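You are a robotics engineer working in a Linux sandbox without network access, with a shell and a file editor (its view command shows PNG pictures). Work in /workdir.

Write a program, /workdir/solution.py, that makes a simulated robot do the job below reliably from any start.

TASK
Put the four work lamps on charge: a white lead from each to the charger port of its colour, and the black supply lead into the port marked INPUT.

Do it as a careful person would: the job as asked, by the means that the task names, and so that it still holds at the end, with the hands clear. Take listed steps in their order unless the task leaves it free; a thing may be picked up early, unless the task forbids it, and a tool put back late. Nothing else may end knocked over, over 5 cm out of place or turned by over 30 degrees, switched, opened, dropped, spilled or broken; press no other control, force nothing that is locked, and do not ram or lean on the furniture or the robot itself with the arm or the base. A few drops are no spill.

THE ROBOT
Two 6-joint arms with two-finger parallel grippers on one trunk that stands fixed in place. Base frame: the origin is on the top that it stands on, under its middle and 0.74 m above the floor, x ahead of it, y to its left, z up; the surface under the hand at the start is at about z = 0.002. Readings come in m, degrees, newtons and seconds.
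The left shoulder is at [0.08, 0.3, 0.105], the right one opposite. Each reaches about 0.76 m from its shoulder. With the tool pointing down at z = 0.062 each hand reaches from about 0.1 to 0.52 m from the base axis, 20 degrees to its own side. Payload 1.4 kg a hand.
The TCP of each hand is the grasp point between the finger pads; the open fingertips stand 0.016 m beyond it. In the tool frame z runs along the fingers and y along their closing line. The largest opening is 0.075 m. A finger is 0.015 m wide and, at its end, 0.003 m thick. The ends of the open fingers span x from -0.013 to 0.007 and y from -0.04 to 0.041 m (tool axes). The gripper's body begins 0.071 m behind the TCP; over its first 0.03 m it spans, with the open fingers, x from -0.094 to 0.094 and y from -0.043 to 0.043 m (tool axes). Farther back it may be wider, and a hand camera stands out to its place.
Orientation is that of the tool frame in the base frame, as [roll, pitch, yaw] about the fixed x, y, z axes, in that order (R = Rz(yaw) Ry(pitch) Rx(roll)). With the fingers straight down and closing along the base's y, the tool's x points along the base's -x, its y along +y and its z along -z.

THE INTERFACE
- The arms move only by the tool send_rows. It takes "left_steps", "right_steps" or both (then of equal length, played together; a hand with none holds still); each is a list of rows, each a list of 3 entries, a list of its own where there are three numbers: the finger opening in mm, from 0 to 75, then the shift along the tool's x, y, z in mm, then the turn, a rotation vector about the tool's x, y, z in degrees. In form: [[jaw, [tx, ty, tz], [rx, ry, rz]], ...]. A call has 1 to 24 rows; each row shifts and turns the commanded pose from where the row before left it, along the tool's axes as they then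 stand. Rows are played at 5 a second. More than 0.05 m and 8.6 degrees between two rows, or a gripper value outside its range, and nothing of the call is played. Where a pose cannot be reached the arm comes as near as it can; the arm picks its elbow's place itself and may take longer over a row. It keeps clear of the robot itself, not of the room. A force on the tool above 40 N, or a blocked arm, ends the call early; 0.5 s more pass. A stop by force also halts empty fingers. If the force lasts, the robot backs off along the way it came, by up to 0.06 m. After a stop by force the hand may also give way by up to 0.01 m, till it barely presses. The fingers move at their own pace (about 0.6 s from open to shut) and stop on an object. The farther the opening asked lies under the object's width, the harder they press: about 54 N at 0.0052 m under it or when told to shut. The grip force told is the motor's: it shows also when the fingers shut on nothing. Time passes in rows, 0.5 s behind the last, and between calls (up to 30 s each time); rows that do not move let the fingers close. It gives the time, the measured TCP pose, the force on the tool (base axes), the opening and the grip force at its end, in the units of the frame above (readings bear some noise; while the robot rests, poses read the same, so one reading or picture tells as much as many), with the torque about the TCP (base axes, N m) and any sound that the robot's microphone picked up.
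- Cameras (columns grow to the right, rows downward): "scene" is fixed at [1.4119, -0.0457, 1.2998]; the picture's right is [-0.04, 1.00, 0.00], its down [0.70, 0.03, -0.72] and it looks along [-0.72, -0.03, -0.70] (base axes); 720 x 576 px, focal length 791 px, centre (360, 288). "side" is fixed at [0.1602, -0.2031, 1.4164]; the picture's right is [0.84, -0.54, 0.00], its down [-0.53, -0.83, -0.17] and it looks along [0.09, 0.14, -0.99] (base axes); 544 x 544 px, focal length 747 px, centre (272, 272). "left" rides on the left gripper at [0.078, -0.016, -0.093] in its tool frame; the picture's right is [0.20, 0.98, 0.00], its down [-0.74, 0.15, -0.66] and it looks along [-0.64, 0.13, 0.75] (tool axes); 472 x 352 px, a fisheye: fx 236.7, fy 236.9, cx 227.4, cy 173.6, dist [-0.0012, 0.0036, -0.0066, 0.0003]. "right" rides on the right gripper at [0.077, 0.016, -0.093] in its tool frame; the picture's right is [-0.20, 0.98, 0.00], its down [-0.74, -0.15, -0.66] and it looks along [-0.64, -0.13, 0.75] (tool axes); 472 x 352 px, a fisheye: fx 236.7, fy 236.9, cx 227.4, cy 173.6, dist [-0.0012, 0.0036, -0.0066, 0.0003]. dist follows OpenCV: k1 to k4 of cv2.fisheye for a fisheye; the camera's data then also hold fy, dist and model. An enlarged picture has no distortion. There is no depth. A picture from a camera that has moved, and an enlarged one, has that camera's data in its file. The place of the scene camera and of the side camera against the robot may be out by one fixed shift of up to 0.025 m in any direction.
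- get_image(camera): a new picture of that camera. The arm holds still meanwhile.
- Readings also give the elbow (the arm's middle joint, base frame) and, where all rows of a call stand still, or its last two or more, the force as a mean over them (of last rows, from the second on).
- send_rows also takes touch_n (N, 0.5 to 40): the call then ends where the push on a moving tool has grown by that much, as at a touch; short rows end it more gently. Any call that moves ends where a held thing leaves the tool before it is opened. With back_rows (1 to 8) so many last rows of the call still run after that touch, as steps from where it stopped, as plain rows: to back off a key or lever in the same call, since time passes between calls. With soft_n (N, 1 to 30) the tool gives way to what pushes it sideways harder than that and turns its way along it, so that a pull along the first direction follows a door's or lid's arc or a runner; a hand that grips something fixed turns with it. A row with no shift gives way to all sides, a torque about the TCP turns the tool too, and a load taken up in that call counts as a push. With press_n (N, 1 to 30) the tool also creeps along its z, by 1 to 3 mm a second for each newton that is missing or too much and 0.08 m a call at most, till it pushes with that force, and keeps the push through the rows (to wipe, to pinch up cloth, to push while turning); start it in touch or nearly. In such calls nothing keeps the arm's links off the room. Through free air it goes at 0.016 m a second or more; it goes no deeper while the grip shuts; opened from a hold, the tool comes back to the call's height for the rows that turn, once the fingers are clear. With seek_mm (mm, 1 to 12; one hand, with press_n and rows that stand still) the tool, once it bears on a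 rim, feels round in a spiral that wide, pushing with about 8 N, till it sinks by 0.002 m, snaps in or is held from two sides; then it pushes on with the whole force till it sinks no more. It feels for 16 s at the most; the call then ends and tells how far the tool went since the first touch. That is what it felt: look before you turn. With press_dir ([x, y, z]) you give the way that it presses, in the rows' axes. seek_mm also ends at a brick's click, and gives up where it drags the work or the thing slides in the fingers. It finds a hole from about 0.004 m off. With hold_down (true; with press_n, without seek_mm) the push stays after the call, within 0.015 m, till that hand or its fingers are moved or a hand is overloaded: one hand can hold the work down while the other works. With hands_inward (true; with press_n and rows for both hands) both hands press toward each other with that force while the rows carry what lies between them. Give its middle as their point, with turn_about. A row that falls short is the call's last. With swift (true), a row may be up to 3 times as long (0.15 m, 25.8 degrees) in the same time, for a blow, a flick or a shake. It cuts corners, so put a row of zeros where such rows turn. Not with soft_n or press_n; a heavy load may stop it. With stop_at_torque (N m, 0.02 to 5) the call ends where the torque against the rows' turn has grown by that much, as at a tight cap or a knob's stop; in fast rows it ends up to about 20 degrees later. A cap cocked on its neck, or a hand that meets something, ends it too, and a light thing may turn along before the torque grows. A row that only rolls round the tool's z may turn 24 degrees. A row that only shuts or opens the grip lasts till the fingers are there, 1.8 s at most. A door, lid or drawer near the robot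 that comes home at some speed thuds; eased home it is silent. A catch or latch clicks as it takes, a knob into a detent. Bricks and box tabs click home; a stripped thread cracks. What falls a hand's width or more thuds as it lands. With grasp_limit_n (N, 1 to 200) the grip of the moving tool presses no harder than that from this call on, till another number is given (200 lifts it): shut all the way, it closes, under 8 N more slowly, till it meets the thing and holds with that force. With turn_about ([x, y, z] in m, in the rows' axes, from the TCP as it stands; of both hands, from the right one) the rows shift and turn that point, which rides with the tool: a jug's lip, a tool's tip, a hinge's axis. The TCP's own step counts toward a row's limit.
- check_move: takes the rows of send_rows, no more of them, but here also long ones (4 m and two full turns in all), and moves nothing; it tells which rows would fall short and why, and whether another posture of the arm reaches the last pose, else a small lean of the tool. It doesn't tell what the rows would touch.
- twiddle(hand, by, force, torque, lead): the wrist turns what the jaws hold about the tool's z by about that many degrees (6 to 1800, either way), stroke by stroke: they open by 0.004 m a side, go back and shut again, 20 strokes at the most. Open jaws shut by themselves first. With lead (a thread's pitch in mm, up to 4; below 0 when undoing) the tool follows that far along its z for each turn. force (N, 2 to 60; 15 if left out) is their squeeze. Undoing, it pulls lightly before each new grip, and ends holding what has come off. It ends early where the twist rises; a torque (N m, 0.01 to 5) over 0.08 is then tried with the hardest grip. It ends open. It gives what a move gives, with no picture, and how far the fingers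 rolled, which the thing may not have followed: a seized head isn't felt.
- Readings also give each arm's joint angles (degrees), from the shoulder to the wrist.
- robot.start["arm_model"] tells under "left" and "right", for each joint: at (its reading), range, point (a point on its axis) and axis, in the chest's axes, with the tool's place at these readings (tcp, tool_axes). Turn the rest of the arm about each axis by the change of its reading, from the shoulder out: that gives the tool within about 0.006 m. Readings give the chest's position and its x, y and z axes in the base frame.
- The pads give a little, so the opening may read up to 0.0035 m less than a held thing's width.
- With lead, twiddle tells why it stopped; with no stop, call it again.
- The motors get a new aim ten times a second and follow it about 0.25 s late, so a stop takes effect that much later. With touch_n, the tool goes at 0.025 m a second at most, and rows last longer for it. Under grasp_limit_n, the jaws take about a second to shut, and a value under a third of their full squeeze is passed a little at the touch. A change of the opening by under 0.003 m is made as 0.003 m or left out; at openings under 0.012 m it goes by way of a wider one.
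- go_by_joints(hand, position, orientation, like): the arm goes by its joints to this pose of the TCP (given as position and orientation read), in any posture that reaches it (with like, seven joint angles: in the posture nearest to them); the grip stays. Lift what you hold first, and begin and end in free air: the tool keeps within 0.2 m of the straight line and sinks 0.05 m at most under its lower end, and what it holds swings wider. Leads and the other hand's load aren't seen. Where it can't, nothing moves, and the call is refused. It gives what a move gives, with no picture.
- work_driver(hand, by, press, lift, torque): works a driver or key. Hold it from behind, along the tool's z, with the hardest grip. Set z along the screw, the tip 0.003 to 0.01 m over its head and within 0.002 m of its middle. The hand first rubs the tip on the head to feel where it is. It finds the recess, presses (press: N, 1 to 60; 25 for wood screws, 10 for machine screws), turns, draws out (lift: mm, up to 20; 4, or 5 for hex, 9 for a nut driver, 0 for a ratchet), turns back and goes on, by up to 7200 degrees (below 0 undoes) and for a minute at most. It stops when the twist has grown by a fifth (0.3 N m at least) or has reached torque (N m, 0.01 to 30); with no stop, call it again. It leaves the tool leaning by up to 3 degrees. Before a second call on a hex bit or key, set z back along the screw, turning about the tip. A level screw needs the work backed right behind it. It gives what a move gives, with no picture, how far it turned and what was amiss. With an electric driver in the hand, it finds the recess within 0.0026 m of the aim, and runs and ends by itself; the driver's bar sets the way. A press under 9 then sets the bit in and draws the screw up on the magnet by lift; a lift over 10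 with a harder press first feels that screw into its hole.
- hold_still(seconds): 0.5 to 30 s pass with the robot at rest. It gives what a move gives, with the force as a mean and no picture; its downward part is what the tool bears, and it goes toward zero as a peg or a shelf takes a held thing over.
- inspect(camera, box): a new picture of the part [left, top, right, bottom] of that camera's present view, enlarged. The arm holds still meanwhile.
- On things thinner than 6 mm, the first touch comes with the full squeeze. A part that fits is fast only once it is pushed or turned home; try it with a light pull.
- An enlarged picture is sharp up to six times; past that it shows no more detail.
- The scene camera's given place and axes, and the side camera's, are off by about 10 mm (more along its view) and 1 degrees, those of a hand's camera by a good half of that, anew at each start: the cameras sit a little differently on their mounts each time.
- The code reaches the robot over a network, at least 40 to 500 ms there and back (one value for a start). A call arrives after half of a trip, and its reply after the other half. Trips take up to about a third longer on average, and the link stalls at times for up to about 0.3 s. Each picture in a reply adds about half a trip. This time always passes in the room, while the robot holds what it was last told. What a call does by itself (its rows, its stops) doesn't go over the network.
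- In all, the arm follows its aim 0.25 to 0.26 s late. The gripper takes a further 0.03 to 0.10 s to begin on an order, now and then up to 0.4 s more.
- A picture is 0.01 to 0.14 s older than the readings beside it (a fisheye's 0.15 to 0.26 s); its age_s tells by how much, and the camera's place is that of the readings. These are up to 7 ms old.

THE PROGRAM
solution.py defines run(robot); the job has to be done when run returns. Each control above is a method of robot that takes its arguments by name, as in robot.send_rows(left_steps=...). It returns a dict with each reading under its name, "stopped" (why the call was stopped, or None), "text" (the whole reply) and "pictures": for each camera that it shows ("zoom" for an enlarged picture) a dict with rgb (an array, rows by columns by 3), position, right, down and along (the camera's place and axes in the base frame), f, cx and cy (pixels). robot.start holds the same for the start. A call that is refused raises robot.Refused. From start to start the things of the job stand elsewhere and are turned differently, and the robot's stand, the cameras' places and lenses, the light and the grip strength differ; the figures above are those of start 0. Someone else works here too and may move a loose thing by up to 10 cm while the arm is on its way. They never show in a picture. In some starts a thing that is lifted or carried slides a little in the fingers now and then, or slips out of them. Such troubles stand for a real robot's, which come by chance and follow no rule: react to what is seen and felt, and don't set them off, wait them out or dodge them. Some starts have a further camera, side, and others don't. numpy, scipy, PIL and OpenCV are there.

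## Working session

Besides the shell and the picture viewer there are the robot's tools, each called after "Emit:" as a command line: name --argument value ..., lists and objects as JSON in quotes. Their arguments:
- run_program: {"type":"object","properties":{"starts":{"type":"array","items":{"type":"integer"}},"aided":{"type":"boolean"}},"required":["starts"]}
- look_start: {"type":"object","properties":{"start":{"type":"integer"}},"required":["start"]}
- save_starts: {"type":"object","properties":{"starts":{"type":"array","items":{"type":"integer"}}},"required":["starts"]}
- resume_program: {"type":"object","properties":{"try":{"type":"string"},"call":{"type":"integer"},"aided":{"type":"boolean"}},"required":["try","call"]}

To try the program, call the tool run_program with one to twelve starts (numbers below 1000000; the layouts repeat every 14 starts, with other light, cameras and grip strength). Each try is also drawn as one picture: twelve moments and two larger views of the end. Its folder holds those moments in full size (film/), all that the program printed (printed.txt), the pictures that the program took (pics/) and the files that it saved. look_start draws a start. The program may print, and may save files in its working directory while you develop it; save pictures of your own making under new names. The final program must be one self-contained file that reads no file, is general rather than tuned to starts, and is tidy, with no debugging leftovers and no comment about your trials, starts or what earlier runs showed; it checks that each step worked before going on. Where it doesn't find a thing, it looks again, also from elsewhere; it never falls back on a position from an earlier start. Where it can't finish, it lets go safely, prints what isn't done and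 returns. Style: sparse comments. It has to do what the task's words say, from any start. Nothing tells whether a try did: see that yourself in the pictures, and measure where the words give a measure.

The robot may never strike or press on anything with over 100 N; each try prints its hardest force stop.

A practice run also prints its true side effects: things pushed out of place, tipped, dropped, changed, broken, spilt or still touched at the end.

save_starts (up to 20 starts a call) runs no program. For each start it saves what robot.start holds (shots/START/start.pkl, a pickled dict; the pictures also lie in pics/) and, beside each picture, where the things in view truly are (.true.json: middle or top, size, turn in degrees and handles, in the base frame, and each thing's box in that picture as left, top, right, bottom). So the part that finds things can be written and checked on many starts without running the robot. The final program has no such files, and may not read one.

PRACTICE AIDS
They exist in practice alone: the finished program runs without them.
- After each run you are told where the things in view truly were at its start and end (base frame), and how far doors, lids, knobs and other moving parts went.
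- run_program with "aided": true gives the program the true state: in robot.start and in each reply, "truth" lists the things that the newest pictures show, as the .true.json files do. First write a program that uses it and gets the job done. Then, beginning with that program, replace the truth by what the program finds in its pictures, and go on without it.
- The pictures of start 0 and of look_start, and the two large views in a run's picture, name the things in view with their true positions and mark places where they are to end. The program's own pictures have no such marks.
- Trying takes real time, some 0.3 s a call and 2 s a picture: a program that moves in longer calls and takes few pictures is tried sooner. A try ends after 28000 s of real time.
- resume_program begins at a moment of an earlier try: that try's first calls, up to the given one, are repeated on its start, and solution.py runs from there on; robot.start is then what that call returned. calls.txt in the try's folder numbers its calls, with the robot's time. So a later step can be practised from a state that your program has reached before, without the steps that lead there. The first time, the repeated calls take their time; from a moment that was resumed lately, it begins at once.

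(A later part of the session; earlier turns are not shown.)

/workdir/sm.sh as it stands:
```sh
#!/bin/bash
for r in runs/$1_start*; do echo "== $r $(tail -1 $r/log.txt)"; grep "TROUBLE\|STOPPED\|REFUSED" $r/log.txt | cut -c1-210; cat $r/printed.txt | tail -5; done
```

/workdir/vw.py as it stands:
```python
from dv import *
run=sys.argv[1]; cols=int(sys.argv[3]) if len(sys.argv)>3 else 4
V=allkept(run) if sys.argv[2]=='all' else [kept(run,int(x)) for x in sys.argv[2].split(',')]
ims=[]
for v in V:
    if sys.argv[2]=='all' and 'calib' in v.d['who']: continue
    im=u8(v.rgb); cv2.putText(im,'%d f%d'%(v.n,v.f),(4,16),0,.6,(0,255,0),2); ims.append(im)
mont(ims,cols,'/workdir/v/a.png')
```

Emit:
run_program --starts '[100,101,102,103,104,105,106,107,108,109,110,111]'

```text
start 100: the program ran to its end; ended at 1086 s after 993 calls; force stops 0; side effects: none; picture: runs/032_start100/film.png
truly, at the start (base frame, m): white lead middle [0.391, -0.332, 0.004]; white flat plug middle [0.283, -0.324, 0.007], turned 100.0 degrees; white round plug middle [0.292, -0.377, 0.007], turned 100.0 degrees; white lead middle [0.434, -0.149, 0.004]; white flat plug middle [0.326, -0.164, 0.007], turned 112.0 degrees; white round plug middle [0.346, -0.214, 0.007], turned 112.0 degrees; white lead middle [0.455, 0.071, 0.004]; white flat plug middle [0.351, 0.04, 0.007], turned 92.0 degrees; white round plug middle [0.348, 0.094, 0.007], turned 92.0 degrees; white lead middle [0.382, 0.21, 0.004]; white flat plug middle [0.273, 0.203, 0.007], turned 79.0 degrees; white round plug middle [0.283, 0.256, 0.007], turned 79.0 degrees; black supply lead middle [0.348, -0.025, 0.004]; black round plug middle [0.295, -0.095, 0.007], turned 96.0 degrees; lantern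 deck middle [0.382, 0.468, 0.028], turned 82.0 degrees; led board middle [0.211, 0.382, 0.043], turned 90.0 degrees
truly, at the end (base frame, m): white lead middle [0.332, -0.277, 0.014]; white flat plug middle [0.234, -0.179, 0.027], turned 91.0 degrees; white round plug middle [0.233, -0.376, 0.028], turned 91.0 degrees; white lead middle [0.335, -0.168, 0.013]; white flat plug middle [0.234, -0.083, 0.028], turned 90.0 degrees; white round plug middle [0.233, -0.248, 0.028], turned 90.0 degrees; white lead middle [0.324, -0.023, 0.016]; white flat plug middle [0.234, -0.146, 0.029], turned 94.0 degrees; white round plug middle [0.233, 0.101, 0.028], turned 89.0 degrees; white lead middle [0.32, 0.079, 0.013]; white flat plug middle [0.234, -0.051, 0.028], turned 90.0 degrees; white round plug middle [0.233, 0.207, 0.027], turned 90.0 degrees; black supply lead middle [0.321, -0.046, 0.008]; black round plug middle [0.233, -0.115, 0.028], turned 90.0 degrees; lantern deck middle [0.382, 0.468, 0.028], turned 82.0 degrees; led board middle [0.211, 0.382, 0.043], turned 90.0 degrees

start 101: the program ran to its end; ended at 1046 s after 680 calls; force stops 0; side effects: none; picture: runs/032_start101/film.png
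truly, at the start (base frame, m): white lead middle [0.425, -0.378, 0.004]; white flat plug middle [0.316, -0.371, 0.007], turned 101.0 degrees; white round plug middle [0.326, -0.424, 0.007], turned 101.0 degrees; white lead middle [0.408, -0.273, 0.004]; white flat plug middle [0.3, -0.26, 0.007], turned 97.0 degrees; white round plug middle [0.306, -0.313, 0.007], turned 97.0 degrees; white lead middle [0.43, 0.058, 0.004]; white flat plug middle [0.321, 0.054, 0.007], turned 78.0 degrees; white round plug middle [0.332, 0.107, 0.007], turned 78.0 degrees; white lead middle [0.41, 0.198, 0.004]; white flat plug middle [0.3, 0.196, 0.007], turned 77.0 degrees; white round plug middle [0.313, 0.248, 0.007], turned 77.0 degrees; black supply lead middle [0.358, -0.017, 0.004]; black round plug middle [0.326, -0.086, 0.007], turned 91.0 degrees; lantern deck middle [0.382, 0.468, 0.028], turned 82.0 degrees; yellow work lamp middle [0.19, -0.271, 0.028], turned 89.0 degrees
truly, at the end (base frame, m): white lead middle [0.332, -0.278, 0.014]; white flat plug middle [0.234, -0.179, 0.028], turned 90.0 degrees; white round plug middle [0.233, -0.375, 0.028], turned 91.0 degrees; white lead middle [0.333, -0.178, 0.013]; white flat plug middle [0.234, -0.083, 0.027], turned 89.0 degrees; white round plug middle [0.233, -0.27, 0.028], turned 91.0 degrees; white lead middle [0.322, -0.02, 0.014]; white flat plug middle [0.234, -0.147, 0.028], turned 91.0 degrees; white round plug middle [0.233, 0.104, 0.028], turned 90.0 degrees; white lead middle [0.317, 0.083, 0.015]; white flat plug middle [0.234, -0.051, 0.028], turned 90.0 degrees; white round plug middle [0.233, 0.217, 0.028], turned 90.0 degrees; black supply lead middle [0.321, -0.047, 0.007]; black round plug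 middle [0.233, -0.115, 0.028], turned 91.0 degrees; lantern deck middle [0.382, 0.468, 0.028], turned 82.0 degrees; yellow work lamp middle [0.185, -0.27, 0.028], turned 90.0 degrees

start 102: the program ran to its end; ended at 857 s after 734 calls; force stops 0; side effects: none; picture: runs/032_start102/film.png
truly, at the start (base frame, m): white lead middle [0.417, -0.486, 0.004]; white flat plug middle [0.33, -0.431, 0.007], turned 66.0 degrees; white round plug middle [0.304, -0.475, 0.007], turned 73.0 degrees; white lead middle [0.405, -0.38, 0.004]; white flat plug middle [0.326, -0.307, 0.007], turned 59.0 degrees; white round plug middle [0.299, -0.353, 0.007], turned 62.0 degrees; white lead middle [0.419, 0.008, 0.004]; white flat plug middle [0.315, -0.024, 0.007], turned 93.0 degrees; white round plug middle [0.312, 0.03, 0.007], turned 93.0 degrees; white lead middle [0.331, 0.128, 0.004]; white flat plug middle [0.241, 0.066, 0.007], turned 110.0 degrees; white round plug middle [0.222, 0.117, 0.007], turned 110.0 degrees; black supply lead middle [0.348, -0.124, 0.004]; black round plug middle [0.297, -0.184, 0.007], turned 86.0 degrees; lantern deck middle [0.382, 0.368, 0.028], turned 82.0 degrees; led board middle [0.211, 0.282, 0.043], turned 90.0 degrees
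truly, at the end (base frame, m): white lead middle [0.331, -0.38, 0.014]; white flat plug middle [0.234, -0.279, 0.028], turned 90.0 degrees; white round plug middle [0.233, -0.48, 0.028], turned 90.0 degrees; white lead middle [0.333, -0.28, 0.013]; white flat plug middle [0.234, -0.183, 0.028], turned 90.0 degrees; white round plug middle [0.233, -0.371, 0.028], turned 91.0 degrees; white lead middle [0.325, -0.128, 0.015]; white flat plug middle [0.234, -0.247, 0.028], turned 90.0 degrees; white round plug middle [0.233, -0.011, 0.028], turned 90.0 degrees; white lead middle [0.319, -0.017, 0.013]; white flat plug middle [0.234, -0.151, 0.027], turned 90.0 degrees; white round plug middle [0.233, 0.106, 0.028], turned 90.0 degrees; black supply lead middle [0.321, -0.146, 0.008]; black round plug middle [0.233, -0.215, 0.028], turned 90.0 degrees; lantern deck middle [0.382, 0.368, 0.028], turned 82.0 degrees; led board middle [0.211, 0.282, 0.043], turned 90.0 degrees

start 103: the program ran to its end; ended at 924 s after 669 calls; force stops 0; side effects: none; picture: runs/032_start103/film.png
truly, at the start (base frame, m): white lead middle [0.467, -0.339, 0.004]; white flat plug middle [0.357, -0.343, 0.007], turned 107.0 degrees; white round plug middle [0.373, -0.395, 0.007], turned 107.0 degrees; white lead middle [0.491, -0.224, 0.002]; white flat plug middle [0.399, -0.165, 0.007], turned 72.0 degrees; white round plug middle [0.382, -0.216, 0.007], turned 72.0 degrees; white lead middle [0.402, 0.011, 0.004]; white flat plug middle [0.297, -0.021, 0.007], turned 93.0 degrees; white round plug middle [0.294, 0.033, 0.007], turned 93.0 degrees; white lead middle [0.425, 0.171, 0.004]; white flat plug middle [0.318, 0.146, 0.007], turned 89.0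 degrees; white round plug middle [0.319, 0.2, 0.007], turned 89.0 degrees; black supply lead middle [0.347, -0.023, 0.005]; black round plug middle [0.294, -0.085, 0.007], turned 85.0 degrees; lantern deck middle [0.382, 0.468, 0.028], turned 82.0 degrees; yellow work lamp middle [0.207, -0.263, 0.028], turned 84.0 degrees
truly, at the end (base frame, m): white lead middle [0.33, -0.284, 0.014]; white flat plug middle [0.234, -0.179, 0.028], turned 90.0 degrees; white round plug middle [0.233, -0.386, 0.028], turned 90.0 degrees; white lead middle [0.334, -0.175, 0.013]; white flat plug middle [0.234, -0.083, 0.028], turned 90.0 degrees; white round plug middle [0.233, -0.263, 0.028], turned 90.0 degrees; white lead middle [0.324, -0.025, 0.014]; white flat plug middle [0.234, -0.147, 0.028], turned 91.0 degrees; white round plug middle [0.233, 0.096, 0.028], turned 89.0 degrees; white lead middle [0.321, 0.077, 0.013]; white flat plug middle [0.234, -0.051, 0.027], turned 90.0 degrees; white round plug middle [0.233, 0.202, 0.028], turned 90.0 degrees; black supply lead middle [0.321, -0.051, 0.009]; black round plug middle [0.233, -0.115, 0.028], turned 90.0 degrees; lantern deck middle [0.382, 0.468, 0.028], turned 82.0 degrees; led board middle [0.211, 0.382, 0.043], turned 90.0 degrees

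start 104: the program ran to its end; ended at 828 s after 771 calls; force stops 0; side effects: none; picture: runs/032_start104/film.png
truly, at the start (base frame, m): white lead middle [0.465, -0.351, 0.004]; white flat plug middle [0.356, -0.327, 0.007], turned 97.0 degrees; white round plug middle [0.362, -0.381, 0.007], turned 95.0 degrees; white lead middle [0.449, -0.243, 0.004]; white flat plug middle [0.362, -0.182, 0.007], turned 69.0 degrees; white round plug middle [0.338, -0.23, 0.007], turned 74.0 degrees; white lead middle [0.395, 0.051, 0.004]; white flat plug middle [0.289, 0.076, 0.007], turned 62.0 degrees; white round plug middle [0.313, 0.124, 0.007], turned 62.0 degrees; white lead middle [0.48, 0.187, 0.003]; white flat plug middle [0.372, 0.201, 0.007], turned 68.0 degrees; white round plug middle [0.392, 0.251, 0.007], turned 68.0 degrees; black supply lead middle [0.352, -0.035, 0.004]; black round plug middle [0.314, -0.138, 0.007], turned 98.0 degrees; lantern deck middle [0.382, 0.468, 0.028], turned 82.0 degrees; yellow work lamp middle [0.216, -0.259, 0.028], turned 92.0 degrees
truly, at the end (base frame, m): white lead middle [0.331, -0.28, 0.014]; white flat plug middle [0.234, -0.179, 0.028], turned 90.0 degrees; white round plug middle [0.233, -0.378, 0.028], turned 90.0 degrees; white lead middle [0.334, -0.174, 0.013]; white flat plug middle [0.234, -0.084, 0.028], turned 86.0 degrees; white round plug middle [0.233, -0.26, 0.028], turned 90.0 degrees; white lead middle [0.324, -0.026, 0.015]; white flat plug middle [0.234, -0.147, 0.028], turned 90.0 degrees; white round plug middle [0.233, 0.095, 0.028], turned 90.0 degrees; white lead middle [0.32, 0.078, 0.014]; white flat plug middle [0.234, -0.051, 0.028], turned 90.0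 degrees; white round plug middle [0.233, 0.206, 0.028], turned 90.0 degrees; black supply lead middle [0.321, -0.039, 0.007]; black round plug middle [0.233, -0.115, 0.027], turned 90.0 degrees; lantern deck middle [0.382, 0.468, 0.028], turned 82.0 degrees; led board middle [0.211, 0.382, 0.043], turned 90.0 degrees

start 105: the program ran to its end; ended at 1283 s after 897 calls; force stops 0; side effects: none; picture: runs/032_start105/film.png
truly, at the start (base frame, m): white lead middle [0.447, -0.338, 0.004]; white flat plug middle [0.338, -0.347, 0.007], turned 105.0 degrees; white round plug middle [0.355, -0.397, 0.007], turned 110.0 degrees; white lead middle [0.494, -0.235, 0.002]; white flat plug middle [0.379, -0.206, 0.007], turned 80.0 degrees; white round plug middle [0.397, -0.263, 0.007], turned 91.0 degrees; white lead middle [0.378, -0.043, 0.004]; white flat plug middle [0.269, -0.057, 0.007], turned 83.0 degrees; white round plug middle [0.275, -0.004, 0.007], turned 83.0 degrees; white lead middle [0.397, 0.106, 0.004]; white flat plug middle [0.289, 0.089, 0.007], turned 85.0 degrees; white round plug middle [0.294, 0.143, 0.007], turned 85.0 degrees; black supply lead middle [0.35, -0.038, 0.006]; black round plug middle [0.309, -0.139, 0.007], turned 90.0 degrees; lantern deck middle [0.382, 0.468, 0.028], turned 82.0 degrees; led board middle [0.211, 0.382, 0.043], turned 90.0 degrees
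truly, at the end (base frame, m): white lead middle [0.329, -0.287, 0.014]; white flat plug middle [0.234, -0.179, 0.028], turned 90.0 degrees; white round plug middle [0.233, -0.392, 0.028], turned 91.0 degrees; white lead middle [0.334, -0.173, 0.012]; white flat plug middle [0.234, -0.083, 0.028], turned 89.0 degrees; white round plug middle [0.233, -0.257, 0.028], turned 90.0 degrees; white lead middle [0.323, -0.026, 0.014]; white flat plug middle [0.234, -0.147, 0.029], turned 90.0 degrees; white round plug middle [0.233, 0.1, 0.028], turned 89.0 degrees; white lead middle [0.322, 0.075, 0.013]; white flat plug middle [0.234, -0.051, 0.028], turned 90.0 degrees; white round plug middle [0.233, 0.2, 0.027], turned 90.0 degrees; black supply lead middle [0.318, -0.022, 0.008]; black round plug middle [0.234, -0.114, 0.028], turned 93.0 degrees; lantern deck middle [0.382, 0.468, 0.028], turned 82.0 degrees; led board middle [0.211, 0.382, 0.043], turned 90.0 degrees

start 106: the program ran to its end; ended at 906 s after 669 calls; force stops 0; side effects: none; picture: runs/032_start106/film.png
truly, at the start (base frame, m): white lead middle [0.455, -0.302, 0.004]; white flat plug middle [0.348, -0.324, 0.007], turned 116.0 degrees; white round plug middle [0.372, -0.373, 0.007], turned 116.0 degrees; white lead middle [0.388, -0.166, 0.004]; white flat plug middle [0.279, -0.167, 0.007], turned 105.0 degrees; white round plug middle [0.292, -0.22, 0.007], turned 105.0 degrees; white lead middle [0.432, 0.063, 0.004]; white flat plug middle [0.327, 0.092, 0.007], turned 61.0 degrees; white round plug middle [0.353, 0.139, 0.007], turned 61.0 degrees; white lead middle [0.391, 0.208, 0.004]; white flat plug middle [0.286, 0.178, 0.007], turned 91.0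 degrees; white round plug middle [0.285, 0.232, 0.007], turned 91.0 degrees; black supply lead middle [0.348, -0.029, 0.004]; black round plug middle [0.298, -0.103, 0.007], turned 83.0 degrees; lantern deck middle [0.382, 0.468, 0.028], turned 82.0 degrees; led board middle [0.211, 0.382, 0.043], turned 90.0 degrees
truly, at the end (base frame, m): white lead middle [0.33, -0.284, 0.014]; white flat plug middle [0.234, -0.179, 0.028], turned 90.0 degrees; white round plug middle [0.233, -0.387, 0.028], turned 90.0 degrees; white lead middle [0.334, -0.175, 0.013]; white flat plug middle [0.234, -0.083, 0.028], turned 90.0 degrees; white round plug middle [0.234, -0.264, 0.028], turned 90.0 degrees; white lead middle [0.325, -0.028, 0.015]; white flat plug middle [0.234, -0.147, 0.028], turned 90.0 degrees; white round plug middle [0.233, 0.089, 0.028], turned 90.0 degrees; white lead middle [0.319, 0.08, 0.014]; white flat plug middle [0.234, -0.051, 0.028], turned 90.0 degrees; white round plug middle [0.233, 0.21, 0.028], turned 90.0 degrees; black supply lead middle [0.322, -0.04, 0.008]; black round plug middle [0.234, -0.115, 0.028], turned 91.0 degrees; lantern deck middle [0.382, 0.468, 0.028], turned 82.0 degrees; led board middle [0.211, 0.382, 0.043], turned 90.0 degrees

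start 107: the program ran to its end; ended at 914 s after 777 calls; force stops 0; side effects: none; picture: runs/032_start107/film.png
truly, at the start (base frame, m): white lead middle [0.425, -0.318, 0.004]; white flat plug middle [0.316, -0.332, 0.007], turned 112.0 degrees; white round plug middle [0.336, -0.382, 0.007], turned 112.0 degrees; white lead middle [0.351, -0.189, 0.004]; white flat plug middle [0.245, -0.164, 0.007], turned 91.0 degrees; white round plug middle [0.245, -0.218, 0.007], turned 91.0 degrees; white lead middle [0.423, 0.091, 0.004]; white flat plug middle [0.314, 0.077, 0.007], turned 83.0 degrees; white round plug middle [0.321, 0.131, 0.007], turned 83.0 degrees; white lead middle [0.296, 0.186, 0.004]; white flat plug middle [0.187, 0.179, 0.007], turned 79.0 degrees; white round plug middle [0.197, 0.232, 0.007], turned 79.0 degrees; black supply lead middle [0.36, -0.025, 0.004]; black round plug middle [0.334, -0.106, 0.007], turned 87.0 degrees; lantern deck middle [0.382, 0.468, 0.028], turned 82.0 degrees; yellow work lamp middle [0.201, -0.281, 0.028], turned 93.0 degrees
truly, at the end (base frame, m): white lead middle [0.33, -0.285, 0.014]; white flat plug middle [0.234, -0.179, 0.028], turned 90.0 degrees; white round plug middle [0.233, -0.388, 0.028], turned 90.0 degrees; white lead middle [0.331, -0.184, 0.013]; white flat plug middle [0.234, -0.083, 0.028], turned 90.0 degrees; white round plug middle [0.233, -0.281, 0.027], turned 91.0 degrees; white lead middle [0.325, -0.029, 0.016]; white flat plug middle [0.234, -0.147, 0.028], turned 90.0 degrees; white round plug middle [0.233, 0.088, 0.028], turned 90.0 degrees; white lead middle [0.322, 0.073, 0.013]; white flat plug middle [0.234, -0.051, 0.027], turned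 90.0 degrees; white round plug middle [0.233, 0.199, 0.028], turned 89.0 degrees; black supply lead middle [0.321, -0.045, 0.008]; black round plug middle [0.233, -0.115, 0.028], turned 90.0 degrees; lantern deck middle [0.382, 0.468, 0.028], turned 82.0 degrees; yellow work lamp middle [0.185, -0.282, 0.028], turned 90.0 degrees

start 108: the program ran to its end; ended at 872 s after 789 calls; force stops 0; side effects: none; picture: runs/032_start108/film.png
truly, at the start (base frame, m): white lead middle [0.426, -0.427, 0.004]; white flat plug middle [0.353, -0.346, 0.007], turned 56.0 degrees; white round plug middle [0.323, -0.39, 0.007], turned 56.0 degrees; white lead middle [0.426, -0.218, 0.004]; white flat plug middle [0.321, -0.247, 0.007], turned 120.0 degrees; white round plug middle [0.347, -0.294, 0.007], turned 120.0 degrees; white lead middle [0.501, 0.108, 0.0]; white flat plug middle [0.418, 0.038, 0.007], turned 116.0 degrees; white round plug middle [0.395, 0.086, 0.007], turned 116.0 degrees; white lead middle [0.421, 0.134, 0.006]; white flat plug middle [0.315, 0.093, 0.007], turned 82.0 degrees; white round plug middle [0.322, 0.147, 0.007], turned 82.0 degrees; black supply lead middle [0.348, -0.047, 0.004]; black round plug middle [0.308, -0.154, 0.007], turned 82.0 degrees; lantern deck middle [0.382, 0.468, 0.028], turned 82.0 degrees; yellow work lamp middle [0.212, -0.267, 0.028], turned 88.0 degrees
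truly, at the end (base frame, m): white lead middle [0.331, -0.281, 0.013]; white flat plug middle [0.234, -0.179, 0.027], turned 90.0 degrees; white round plug middle [0.233, -0.379, 0.027], turned 90.0 degrees; white lead middle [0.333, -0.177, 0.013]; white flat plug middle [0.234, -0.084, 0.029], turned 86.0 degrees; white round plug middle [0.233, -0.267, 0.028], turned 90.0 degrees; white lead middle [0.326, -0.03, 0.015]; white flat plug middle [0.234, -0.147, 0.028], turned 90.0 degrees; white round plug middle [0.233, 0.086, 0.028], turned 90.0 degrees; white lead middle [0.323, 0.077, 0.015]; white flat plug middle [0.234, -0.051, 0.028], turned 91.0 degrees; white round plug middle [0.233, 0.196, 0.028], turned 89.0 degrees; black supply lead middle [0.322, -0.038, 0.008]; black round plug middle [0.234, -0.116, 0.028], turned 87.0 degrees; lantern deck middle [0.382, 0.468, 0.028], turned 82.0 degrees; led board middle [0.211, 0.382, 0.043], turned 90.0 degrees

start 109: the program ran to its end; ended at 1026 s after 785 calls; force stops 0; side effects: none; picture: runs/032_start109/film.png
truly, at the start (base frame, m): white lead middle [0.433, -0.331, 0.004]; white flat plug middle [0.324, -0.346, 0.007], turned 112.0 degrees; white round plug middle [0.344, -0.396, 0.007], turned 112.0 degrees; white lead middle [0.409, -0.21, 0.004]; white flat plug middle [0.303, -0.182, 0.007], turned 89.0 degrees; white round plug middle [0.302, -0.236, 0.007], turned 89.0 degrees; white lead middle [0.485, 0.078, 0.003]; white flat plug middle [0.379, 0.05, 0.007], turned 91.0 degrees; white round plug middle [0.378, 0.104, 0.007], turned 91.0 degrees; white lead middle [0.393, 0.275, 0.004]; white flat plug middle [0.316, 0.197, 0.007], turned 121.0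 degrees; white round plug middle [0.288, 0.243, 0.007], turned 121.0 degrees; black supply lead middle [0.34, -0.041, 0.004]; black round plug middle [0.281, -0.133, 0.007], turned 83.0 degrees; lantern deck middle [0.382, 0.468, 0.028], turned 82.0 degrees; led board middle [0.211, 0.382, 0.043], turned 90.0 degrees
truly, at the end (base frame, m): white lead middle [0.332, -0.277, 0.014]; white flat plug middle [0.234, -0.179, 0.028], turned 90.0 degrees; white round plug middle [0.233, -0.373, 0.028], turned 91.0 degrees; white lead middle [0.334, -0.169, 0.013]; white flat plug middle [0.234, -0.083, 0.028], turned 89.0 degrees; white round plug middle [0.233, -0.254, 0.028], turned 91.0 degrees; white lead middle [0.323, -0.024, 0.016]; white flat plug middle [0.234, -0.147, 0.028], turned 90.0 degrees; white round plug middle [0.233, 0.101, 0.028], turned 89.0 degrees; white lead middle [0.322, 0.074, 0.014]; white flat plug middle [0.234, -0.051, 0.028], turned 90.0 degrees; white round plug middle [0.233, 0.198, 0.028], turned 89.0 degrees; black supply lead middle [0.322, -0.037, 0.008]; black round plug middle [0.234, -0.116, 0.028], turned 88.0 degrees; lantern deck middle [0.382, 0.468, 0.028], turned 82.0 degrees; led board middle [0.211, 0.424, 0.043], turned 90.0 degrees

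start 110: the program ran to its end; ended at 747 s after 711 calls; force stops 0; side effects: none; picture: runs/032_start110/film.png
truly, at the start (base frame, m): white lead middle [0.467, -0.361, 0.004]; white flat plug middle [0.359, -0.351, 0.007], turned 99.0 degrees; white round plug middle [0.367, -0.404, 0.007], turned 99.0 degrees; white lead middle [0.451, -0.24, 0.004]; white flat plug middle [0.348, -0.204, 0.007], turned 85.0 degrees; white round plug middle [0.343, -0.258, 0.007], turned 85.0 degrees; white lead middle [0.46, 0.005, 0.004]; white flat plug middle [0.352, -0.008, 0.007], turned 83.0 degrees; white round plug middle [0.358, 0.046, 0.007], turned 83.0 degrees; white lead middle [0.46, 0.17, 0.004]; white flat plug middle [0.351, 0.158, 0.007], turned 82.0 degrees; white round plug middle [0.359, 0.212, 0.007], turned 82.0 degrees; black supply lead middle [0.34, -0.03, 0.005]; black round plug middle [0.274, -0.091, 0.007], turned 94.0 degrees; lantern deck middle [0.382, 0.468, 0.028], turned 82.0 degrees; yellow work lamp middle [0.188, -0.252, 0.028], turned 96.0 degrees
truly, at the end (base frame, m): white lead middle [0.331, -0.283, 0.014]; white flat plug middle [0.234, -0.179, 0.028], turned 90.0 degrees; white round plug middle [0.233, -0.385, 0.028], turned 91.0 degrees; white lead middle [0.335, -0.169, 0.014]; white flat plug middle [0.234, -0.084, 0.028], turned 86.0 degrees; white round plug middle [0.233, -0.252, 0.028], turned 91.0 degrees; white lead middle [0.324, -0.027, 0.015]; white flat plug middle [0.234, -0.147, 0.028], turned 90.0 degrees; white round plug middle [0.233, 0.095, 0.028], turned 89.0 degrees; white lead middle [0.319, 0.078, 0.014]; white flat plug middle [0.234, -0.051, 0.028], turned 90.0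 degrees; white round plug middle [0.233, 0.209, 0.028], turned 90.0 degrees; black supply lead middle [0.321, -0.055, 0.009]; black round plug middle [0.234, -0.114, 0.028], turned 94.0 degrees; lantern deck middle [0.382, 0.468, 0.028], turned 82.0 degrees; yellow work lamp middle [0.185, -0.252, 0.028], turned 90.0 degrees

start 111: the program ran to its end; ended at 796 s after 673 calls; force stops 0; side effects: none; picture: runs/032_start111/film.png
truly, at the start (base frame, m): white lead middle [0.43, -0.339, 0.004]; white flat plug middle [0.324, -0.363, 0.007], turned 117.0 degrees; white round plug middle [0.348, -0.411, 0.007], turned 117.0 degrees; white lead middle [0.426, -0.222, 0.004]; white flat plug middle [0.325, -0.182, 0.007], turned 83.0 degrees; white round plug middle [0.318, -0.236, 0.007], turned 83.0 degrees; white lead middle [0.489, -0.002, 0.003]; white flat plug middle [0.387, 0.036, 0.007], turned 55.0 degrees; white round plug middle [0.418, 0.081, 0.007], turned 55.0 degrees; white lead middle [0.437, 0.243, 0.004]; white flat plug middle [0.349, 0.178, 0.007], turned 112.0 degrees; white round plug middle [0.329, 0.229, 0.007], turned 112.0 degrees; black supply lead middle [0.344, -0.029, 0.004]; black round plug middle [0.287, -0.099, 0.007], turned 85.0 degrees; lantern deck middle [0.382, 0.468, 0.028], turned 82.0 degrees; yellow work lamp middle [0.215, -0.265, 0.028], turned 88.0 degrees
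truly, at the end (base frame, m): white lead middle [0.331, -0.281, 0.014]; white flat plug middle [0.234, -0.179, 0.028], turned 90.0 degrees; white round plug middle [0.233, -0.379, 0.028], turned 91.0 degrees; white lead middle [0.333, -0.176, 0.013]; white flat plug middle [0.234, -0.083, 0.028], turned 90.0 degrees; white round plug middle [0.233, -0.265, 0.028], turned 90.0 degrees; white lead middle [0.323, -0.023, 0.015]; white flat plug middle [0.234, -0.147, 0.028], turned 90.0 degrees; white round plug middle [0.233, 0.1, 0.028], turned 90.0 degrees; white lead middle [0.322, 0.074, 0.014]; white flat plug middle [0.234, -0.051, 0.028], turned 90.0 degrees; white round plug middle [0.233, 0.199, 0.028], turned 90.0 degrees; black supply lead middle [0.322, -0.043, 0.007]; black round plug middle [0.233, -0.115, 0.027], turned 90.0 degrees; lantern deck middle [0.382, 0.468, 0.028], turned 82.0 degrees; led board middle [0.211, 0.382, 0.043], turned 90.0 degrees
```

```bash
cd /workdir; ./sm.sh 032 | cut -c1-190
```

```text
== runs/032_start100 1086.4 993 END []
 860.2 776 STOPPED right stopped in row 5 (right hand): the arm was blocked; the commanded pose is now the measured one [] [-0.3  1.3  0.5] 0.0086
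 863.8 779 STOPPED right stopped in row 10 (right hand): the arm was blocked; the commanded pose is now the measured one [] [ 0.3  1.3 -0.1] 0.0086
 866.7 782 STOPPED right stopped in row 8 (right hand): the arm was blocked; the commanded pose is now the measured one [] [ 0.2  0.1 -0.3] 0.0086
 869.4 785 STOPPED right stopped in row 8 (right hand): the arm was blocked; the commanded pose is now the measured one [] [-0.7 -2.3 -1. ] 0.0086
 872.9 788 STOPPED right stopped in row 10 (right hand): the arm was blocked; the commanded pose is now the measured one [] [ 0.4  0.6 -0.3] 0.0086
 876.0 791 STOPPED right stopped in row 8 (right hand): the arm was blocked; the commanded pose is now the measured one [] [ 0.   1.2 -0.2] 0.0086
 878.8 794 STOPPED right stopped in row 8 (right hand): the arm was blocked; the commanded pose is now the measured one [] [0.2 0.3 0.2] 0.0086
 882.1 797 STOPPED right stopped in row 10 (right hand): the arm was blocked; the commanded pose is now the measured one [] [0.5 0.9 0.7] 0.0086
 885.1 800 STOPPED right stopped in row 8 (right hand): the arm was blocked; the commanded pose is now the measured one [] [ 0.1 -0.4 -0.4] 0.0086
 888.0 803 STOPPED right stopped in row 8 (right hand): the arm was blocked; the commanded pose is now the measured one [] [1.6 0.5 0.6] 0.0086
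 891.0 806 STOPPED right stopped in row 8 (right hand): the arm was blocked; the commanded pose is now the measured one [] [ 0.3 -0.4 -0.4] 0.0086
 908.8 827 TROUBLE confirm a plug has come out confirm
 946.4 854 TROUBLE serve the fingers missed a plug serve/fetch/pick
== runs/032_start101 1045.7 680 END []
 502.8 302 STOPPED right stopped in row 4 (right hand): the arm was blocked; the commanded pose is now the measured one [] [ 0.9  0.8 -1.2] 0.0085
== runs/032_start102  856.6 734 END []
== runs/032_start103  923.9 669 END []
== runs/032_start104  827.7 771 END []
== runs/032_start105 1283.1 897 END []
1101.5 770 TROUBLE confirm a plug has come out confirm
1147.3 796 STOPPED right stopped in row 2 (right hand): the held thing left the tool; the commanded pose is now the measured one [] [-3.1 -0.9 -1.6] 0.016
== runs/032_start106  905.6 669 END []
== runs/032_start107  913.9 777 END []
== runs/032_start108  872.2 789 END []
 813.9 733 STOPPED right stopped in row 3 (right hand): the arm was blocked (hand on something outside); the commanded pose is now the measured one [] [1.1 0.7 0.7] 0.0078
 816.7 736 STOPPED right stopped in row 8 (right hand): the arm was blocked (hand on something outside); the commanded pose is now the measured one [] [3.1 1.2 1. ] 0.0078
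 819.4 739 STOPPED right stopped in row 7 (right hand): the arm was blocked (hand on something outside); the commanded pose is now the measured one [] [1.  1.  0.7] 0.0078
 822.3 743 STOPPED right stopped in row 8 (right hand): the arm was blocked (hand on something outside); the commanded pose is now the measured one [] [1.  1.5 1. ] 0.0078
== runs/032_start109 1025.4 785 END []
== runs/032_start110  747.1 711 END []
== runs/032_start111  796.2 673 END []
```

View /workdir/runs/032_start109/film.png

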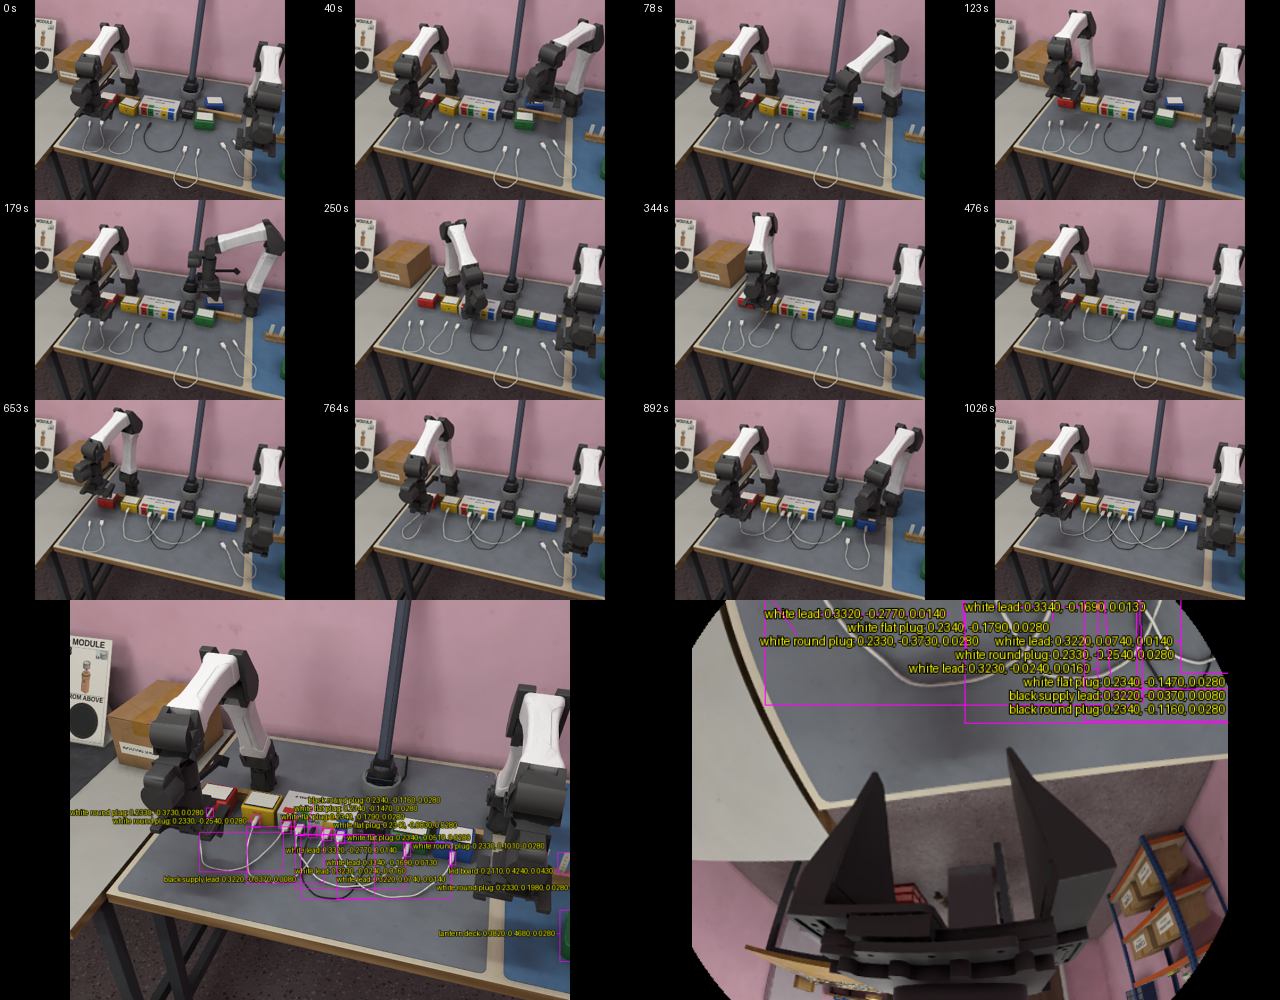

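```bash
cd /workdir && cat ln.sh; ./ln.sh 032_start100 755 993 " short |pic |move |trim|tip " | cut -c1-170 | head -120
```

```text
#!/bin/bash
# lines of calls a..b
python - "$@" <<'P'
import sys,re
r,a,b=sys.argv[1],int(sys.argv[2]),int(sys.argv[3])
for l in open('/workdir/runs/%s/log.txt'%r):
    m=re.match(r'(   \.)?\s*([\d.]+)\s+(\d+) ',l)
    if m and a<=int(m[3])<=b and (len(sys.argv)<5 or not re.search(sys.argv[4],l)): print(l.rstrip()[:200])
P
 846.2 756 push 8 [0. 0. 0.] [ 7.53 -0.1  -0.04] [ 7.8 -1.2  0.7]
 848.1 759 push 11 [0. 0. 0.] [ 7.56 -0.15 -0.01] [11.7 -0.8 -0.4]
 849.8 762 push 14 [0. 0. 0.] [ 7.56 -0.13  0.01] [14.8  1.1  0.3]
 852.0 765 push 17 [-0.33  0.    0.  ] [ 8.59 -0.18  0.07] [17.6  3.4 -0.2]
 854.1 768 push 17 [0. 0. 0.] [ 8.63 -0.17  0.05] [14.4 -4.2 -1.6]
 856.0 771 push 20 [0.33 0.   0.  ] [ 8.64 -0.21  0.04] [16.8 -5.3  0.6]
 858.0 774 push 23 [0. 0. 0.] [ 8.63 -0.26 -0.02] [24.3  5.2  0.4]
 860.2 776 STOPPED right stopped in row 5 (right hand): the arm was blocked; the commanded pose is now the measured one [] [-0.3  1.3  0.5] 0.0086
 860.2 777 push 26 [-0.33  0.    0.  ] [ 8.57 -0.29  0.15] [-0.3  1.3  0.5]
 863.8 779 STOPPED right stopped in row 10 (right hand): the arm was blocked; the commanded pose is now the measured one [] [ 0.3  1.3 -0.1] 0.0086
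 863.8 780 push 26 [0. 0. 0.] [ 8.7  -0.27  0.11] [ 0.3  1.3 -0.1]
 866.7 782 STOPPED right stopped in row 8 (right hand): the arm was blocked; the commanded pose is now the measured one [] [ 0.2  0.1 -0.3] 0.0086
 866.7 783 push 26 [0. 0. 0.] [ 8.7  -0.22  0.1 ] [ 0.2  0.1 -0.3]
 869.4 785 STOPPED right stopped in row 8 (right hand): the arm was blocked; the commanded pose is now the measured one [] [-0.7 -2.3 -1. ] 0.0086
 869.4 786 push 29 [-0.33  0.    0.  ] [ 8.6  -0.24  0.21] [-0.7 -2.3 -1. ]
 872.9 788 STOPPED right stopped in row 10 (right hand): the arm was blocked; the commanded pose is now the measured one [] [ 0.4  0.6 -0.3] 0.0086
 872.9 789 push 26 [0. 0. 0.] [ 8.69 -0.18  0.14] [ 0.4  0.6 -0.3]
 876.0 791 STOPPED right stopped in row 8 (right hand): the arm was blocked; the commanded pose is now the measured one [] [ 0.   1.2 -0.2] 0.0086
 876.0 792 push 26 [0. 0. 0.] [ 8.7  -0.22  0.13] [ 0.   1.2 -0.2]
 878.8 794 STOPPED right stopped in row 8 (right hand): the arm was blocked; the commanded pose is now the measured one [] [0.2 0.3 0.2] 0.0086
 878.8 795 push 29 [-0.33  0.    0.  ] [ 8.62 -0.26  0.21] [0.2 0.3 0.2]
 882.1 797 STOPPED right stopped in row 10 (right hand): the arm was blocked; the commanded pose is now the measured one [] [0.5 0.9 0.7] 0.0086
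 882.1 798 push 26 [0. 0. 0.] [ 8.7  -0.2   0.16] [0.5 0.9 0.7]
 885.1 800 STOPPED right stopped in row 8 (right hand): the arm was blocked; the commanded pose is now the measured one [] [ 0.1 -0.4 -0.4] 0.0086
 885.1 801 push 26 [0. 0. 0.] [ 8.68 -0.18  0.14] [ 0.1 -0.4 -0.4]
 888.0 803 STOPPED right stopped in row 8 (right hand): the arm was blocked; the commanded pose is now the measured one [] [1.6 0.5 0.6] 0.0086
 888.0 804 push 26 [0. 0. 0.] [ 8.7  -0.21  0.14] [1.6 0.5 0.6]
 891.0 806 STOPPED right stopped in row 8 (right hand): the arm was blocked; the commanded pose is now the measured one [] [ 0.3 -0.4 -0.4] 0.0086
 891.0 807 push 26 [0. 0. 0.] [ 8.71 -0.19  0.12] [ 0.3 -0.4 -0.4]
 899.8 815 seated INPUT 8.54 1
 902.1 818 seated green port 9.14 1
 904.4 821 seated red port 5.71 0.216
 906.5 824 seated red port 5.43 0.326
 908.8 827 seated red port 5.56 0.167
 908.8 827 TROUBLE confirm a plug has come out confirm
 913.6 831 visit yellow (184 -248 54, -0)
 915.6 834 seated yellow lamp 9.36 1
 918.4 836 visit red (185 -375 54, -0)
 920.4 839 seated red lamp 9.29 1
 920.4 839 SERVE red port
 922.6 841 visit red (185 -375 54, -0)
 931.2 847 refind flat (269 -179 7, 180) -> (223 -190 3, 178) 0.647
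 938.7 849 hover [-1.81 -8.92 -0.23 25.01  1.54 35.87] 3.16 0 21.6
 940.9 850 heard pop
 940.9 850 snug [ 1.36 -0.38  4.72]
 942.3 851 snug [0.66 0.32 7.42]
 946.4 854 gap 0 [-0.4  0.3 10.3] [2.36 2.02 6.42]
 946.4 854 TROUBLE serve the fingers missed a plug serve/fetch/pick
 950.3 857 SERVE red port
 953.0 859 visit red (185 -375 54, -0)
 956.0 861 refind flat (223 -190 3, 178) -> (230 -184 7, 156) 0.61
 962.0 863 hover [-0.26  0.35 -0.04 15.49  1.14 30.24] 7.65 1 -0.631
 964.0 864 snug [-0.43 -0.17  7.45]
 968.2 867 gap 15.1 [1.  0.4 4.7] [ 0.27  0.43 -0.55]
 970.9 869 hold flat [-0.22 -0.57 -0.04 -0.47 -0.04  0.02] 1 15
 976.6 874 hold flat [-0.16 -0.45 -0.1  -0.46 -0.06  0.09] 0.973 15
 982.7 881 lined up [-0.83 -0.6   0.34]
 986.6 886 push 5 [0. 0. 0.] [1.69 0.14 0.54] [ 0.4 -2.8 -1.1]
 988.3 889 push 8 [0. 0. 0.] [2.66 0.29 0.55] [ 6.6  0.6 -1.4]
 990.0 892 push 11 [0. 0. 0.] [2.7  0.26 0.52] [10.  -0.1 -1.7]
 991.8 895 push 14 [0. 0. 0.] [4.7  0.13 0.55] [12.3 -0.3 -2.6]
 993.4 898 push 14 [0. 0. 0.] [4.82 0.12 0.54] [15.2 -0.7 -0.4]
 995.1 901 push 17 [0. 0. 0.] [4.88 0.14 0.56] [17.6 -0.7 -0.6]
1004.1 909 seated red port 4.78 1
1006.7 912 seated red port 4.73 1
1006.7 915 stance 28.5 6
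1024.9 930 push 8 [0. 0. 0.] [4.67 1.14 0.03] [ 5.5  0.6 -1. ]
1026.6 933 push 8 [0. 0. 0.] [4.75 0.68 0.18] [10.7  1.6 -0.3]
1028.2 936 push 11 [0. 0. 0.] [4.82 0.46 0.24] [11.6 -1.2 -1.9]
1030.0 939 push 14 [0. 0. 0.] [4.85 0.45 0.17] [14.7  0.1 -1.7]
1031.6 942 push 17 [0. 0. 0.] [4.89 0.44 0.14] [17.   0.5 -3.2]
1033.2 945 push 20 [0. 0. 0.] [ 4.97  0.44 -0.13] [22.3  2.  -1.6]
1035.0 947 heard snap
1035.0 948 push 23 [0. 0. 0.] [ 9.07  0.44 -1.33] [21.4  0.5 -2. ]
1045.1 955 seated red port 9.27 1
1051.5 958 visit blue (185 212 54, -4)
1053.5 961 seated blue lamp 9.65 1
1056.2 963 visit green (186 108 54, -4)
1058.1 966 seated green lamp 9.53 1
1064.8 970 seated blue port 9.21 1
1067.2 973 seated yellow port 9.27 1
1069.6 976 seated INPUT 8.46 1
1071.9 979 seated green port 8.12 1
1074.1 982 seated red port 9.19 1
1076.7 984 visit yellow (184 -248 54, -0)
1078.6 987 seated yellow lamp 9.38 1
1081.4 989 visit red (185 -374 54, -0)
1083.3 992 seated red lamp 9.28 1
1086.4 993 END []
```

```bash
cd /workdir && ./ln.sh 032_start105 725 850 " short |pic |move |trim|tip " | cut -c1-170 | head -80; echo; ./ln.sh 032_start108 695 770 " short |pic |move |trim|tip " | cut -c1-170 | head -60
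```

```text
1038.7 725 push 11 [0. 0. 0.] [ 4.75  0.34 -0.03] [10.7 -2.5  0. ]
1041.2 727 heard snap
1041.2 728 push 14 [0. 0. 0.] [9.27 0.14 0.08] [14.8 -3.5 -0.3]
1058.0 737 seated blue port 9.31 1
1066.0 740 visit blue (185 199 54, -0)
1068.5 743 seated blue lamp 9.55 1
1072.0 745 visit green (185 98 54, -0)
1074.5 748 seated green lamp 9.44 1
1082.4 752 seated blue port 9.25 1
1085.7 755 seated yellow port 9.14 1
1088.9 758 seated INPUT 7.8 0.979
1092.1 761 seated green port 8.92 1
1095.3 764 seated red port 7.66 0.158
1098.3 767 seated red port 5.55 0.214
1101.5 770 seated red port 4.46 0.121
1101.5 770 TROUBLE confirm a plug has come out confirm
1109.4 774 visit yellow (186 -260 54, 2)
1112.1 777 seated yellow lamp 9.37 1
1115.8 779 visit red (183 -398 54, 2)
1118.3 782 seated red lamp 9.39 1
1118.3 782 SERVE red port
1121.3 784 visit red (183 -398 54, 2)
1132.3 790 refind flat (271 -177 7, -178) -> (231 -187 8, 170) 0.575
1139.1 792 hover [-1.12  4.76 -2.84  9.85  3.7  37.38] 3.03 0.567 -4.37
1142.9 793 heard pop
1142.9 794 hover [ 0.89 -6.17 -0.51 24.93 -1.9  24.76] 5.78 0.938 1.9
1146.0 795 snug [-1.27  0.14  6.28]
1147.3 796 STOPPED right stopped in row 2 (right hand): the held thing left the tool; the commanded pose is now the measured one [] [-3.1 -0.9 -1.6] 0.016
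1150.6 798 gap 14.8 [2.  1.3 4.1] [ 2.53  2.24 -0.52]
1153.3 800 hold flat [ 0.47 -2.17 -0.13 -5.94  0.82  1.33] 0.545 14.8
1157.9 803 lay [ 310.  -191.9] [ 310.  -191.9] 0
1167.9 809 refind flat (293 -192 7, 180) -> (286 -186 4, 157) 0.934
1172.0 811 hover [-2.03 -2.27 -0.18 18.83  0.89 28.15] 5.48 1 0.999
1174.8 812 snug [ 2.11 -0.1   6.94]
1179.5 815 gap 15.2 [0.4 0.  2.2] [ 0.31  0.9  -0.26]
1182.2 817 hold flat [-1.05 -0.25  0.24  0.02 -0.08 -0.11] 0.932 15.2
1189.3 822 hold flat [-0.7  -0.17  0.02  0.01 -0.07 -0.08] 1 15.2
1201.3 831 lined up [-2.2  -0.04 -0.25]
1206.6 836 push 5 [0. 0. 0.] [ 2.24 -0.39  0.8 ] [ 2.  -2.  -1.2]
1209.2 839 push 8 [0. 0. 0.] [ 3.11 -0.25  0.79] [ 4.1 -2.8 -1.3]
1211.7 842 push 11 [0. 0. 0.] [ 4.17 -0.13  0.8 ] [ 8.8 -1.5 -1.2]
1214.2 845 push 14 [0. 0. 0.] [ 4.96 -0.06  0.81] [14.2 -0.2 -1.5]
1216.7 847 heard snap
1216.7 848 push 17 [0. 0. 0.] [9.52 0.1  0.86] [15.1 -0.8 -0.6]

 786.4 697 seated blue port 5.18 1
 788.9 700 seated blue port 5.02 1
 788.9 701 stance 28.5 1
 803.8 716 push 8 [0. 0. 0.] [ 2.92 -0.04 -0.08] [ 6.6 -1.5 -1. ]
 805.3 719 push 11 [0. 0. 0.] [ 2.91 -0.04 -0.07] [12.4  0.6 -0.1]
 807.0 722 push 14 [0. 0. 0.] [ 2.96 -0.02 -0.1 ] [14.3  0.2 -0.9]
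 808.7 725 push 17 [0. 0. 0.] [ 3.02 -0.03 -0.16] [16.8  0.8 -0.7]
 810.3 728 push 20 [0. 0. 0.] [ 3.05 -0.03 -0.2 ] [19.9  1.1 -1.2]
 811.9 731 push 23 [0. 0. 0.] [ 3.08 -0.05 -0.27] [23.5  1.2 -1.6]
 813.9 733 STOPPED right stopped in row 3 (right hand): the arm was blocked (hand on something outside); the commanded pose is now the measured one [] [1.1 0.7 0.7] 0.007
 813.9 734 push 26 [0.   0.   0.04] [ 2.99 -0.11  1.26] [1.1 0.7 0.7]
 816.7 736 STOPPED right stopped in row 8 (right hand): the arm was blocked (hand on something outside); the commanded pose is now the measured one [] [3.1 1.2 1. ] 0.007
 816.7 737 push 29 [ 0.    0.   -0.04] [3.03 0.1  0.09] [3.1 1.2 1. ]
 819.4 739 heard snap
 819.4 739 STOPPED right stopped in row 7 (right hand): the arm was blocked (hand on something outside); the commanded pose is now the measured one [] [1.  1.  0.7] 0.007
 819.4 740 push 29 [0.   0.04 0.  ] [ 9.23 -0.52 -1.01] [1.  1.  0.7]
 822.3 743 STOPPED right stopped in row 8 (right hand): the arm was blocked (hand on something outside); the commanded pose is now the measured one [] [1.  1.5 1. ] 0.007
 822.3 744 push 29 [0. 0. 0.] [ 9.22 -0.55 -0.45] [1.  1.5 1. ]
 829.7 751 seated blue port 8.92 1
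 838.6 754 visit blue (186 199 54, -3)
 840.5 757 seated blue lamp 9.47 1
 843.1 759 visit green (187 89 54, -3)
 844.9 762 seated green lamp 9.53 1
 851.6 766 seated blue port 8.94 1
 853.9 769 seated yellow port 8.34 1
```

```bash
cd /workdir && python vw.py 032_start100 820,821,824,827 4 && cp v/a.png v/b.png && python vw.py 032_start105 763,764,767,770 4 && python - <<'EOF'
import cv2,numpy as np
a,b=cv2.imread('v/a.png'),cv2.imread('v/b.png'); m=np.vstack([b,a]); cv2.imwrite('v/a.png',cv2.resize(m,None,fx=1500/m.shape[1],fy=1500/m.shape[1],interpolation=cv2.INTER_AREA))
EOF
grep -h "seated" runs/032_start*/log.txt | awk '{k=$4" "$5; if ($4=="INPUT") k=$4; s=$NF; d=$(NF-1); print k, d, s}' | python -c "
import sys,collections,numpy as np
D=collections.defaultdict(list)
for l in sys.stdin:
    p=l.split(); D[' '.join(p[:-2])].append((float(p[-2]),float(p[-1])))
for k,v in sorted(D.items()):
    v=np.array(v); g=v[v[:,0]>6.5]; print(k,len(v),'depth>6.5:',np.percentile(g[:,0],[0,10,50,90,100]).round(1),'share',np.sort(v[:,1])[:8].round(2))
"; grep "seated INPUT" runs/032_start100/log.txt
```

```text
INPUT 29 depth>6.5: [7.4 7.6 8.5 8.9 9.1] share [0.98 1.   1.   1.   1.   1.   1.   1.  ]
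blue lamp 26 depth>6.5: [9.3 9.4 9.6 9.7 9.9] share [1. 1. 1. 1. 1. 1. 1. 1.]
blue port 34 depth>6.5: [8.9 9.  9.2 9.3 9.3] share [1. 1. 1. 1. 1. 1. 1. 1.]
green lamp 26 depth>6.5: [9.4 9.4 9.5 9.7 9.8] share [1. 1. 1. 1. 1. 1. 1. 1.]
green port 32 depth>6.5: [8.1 8.9 9.2 9.3 9.3] share [1. 1. 1. 1. 1. 1. 1. 1.]
red lamp 26 depth>6.5: [9.2 9.2 9.3 9.5 9.7] share [1. 1. 1. 1. 1. 1. 1. 1.]
red port 38 depth>6.5: [7.7 9.1 9.3 9.4 9.5] share [0.12 0.16 0.17 0.21 0.22 0.33 1.   1.  ]
yellow lamp 26 depth>6.5: [8.6 9.2 9.4 9.5 9.6] share [1. 1. 1. 1. 1. 1. 1. 1.]
yellow port 32 depth>6.5: [8.3 8.6 9.2 9.4 9.5] share [1. 1. 1. 1. 1. 1. 1. 1.]
 248.4 151 seated INPUT 8.77 1
 830.7 738 seated INPUT 7.4 1
 832.8 741 seated INPUT 7.5 1
 899.8 815 seated INPUT 8.54 1
1069.6 976 seated INPUT 8.46 1
```

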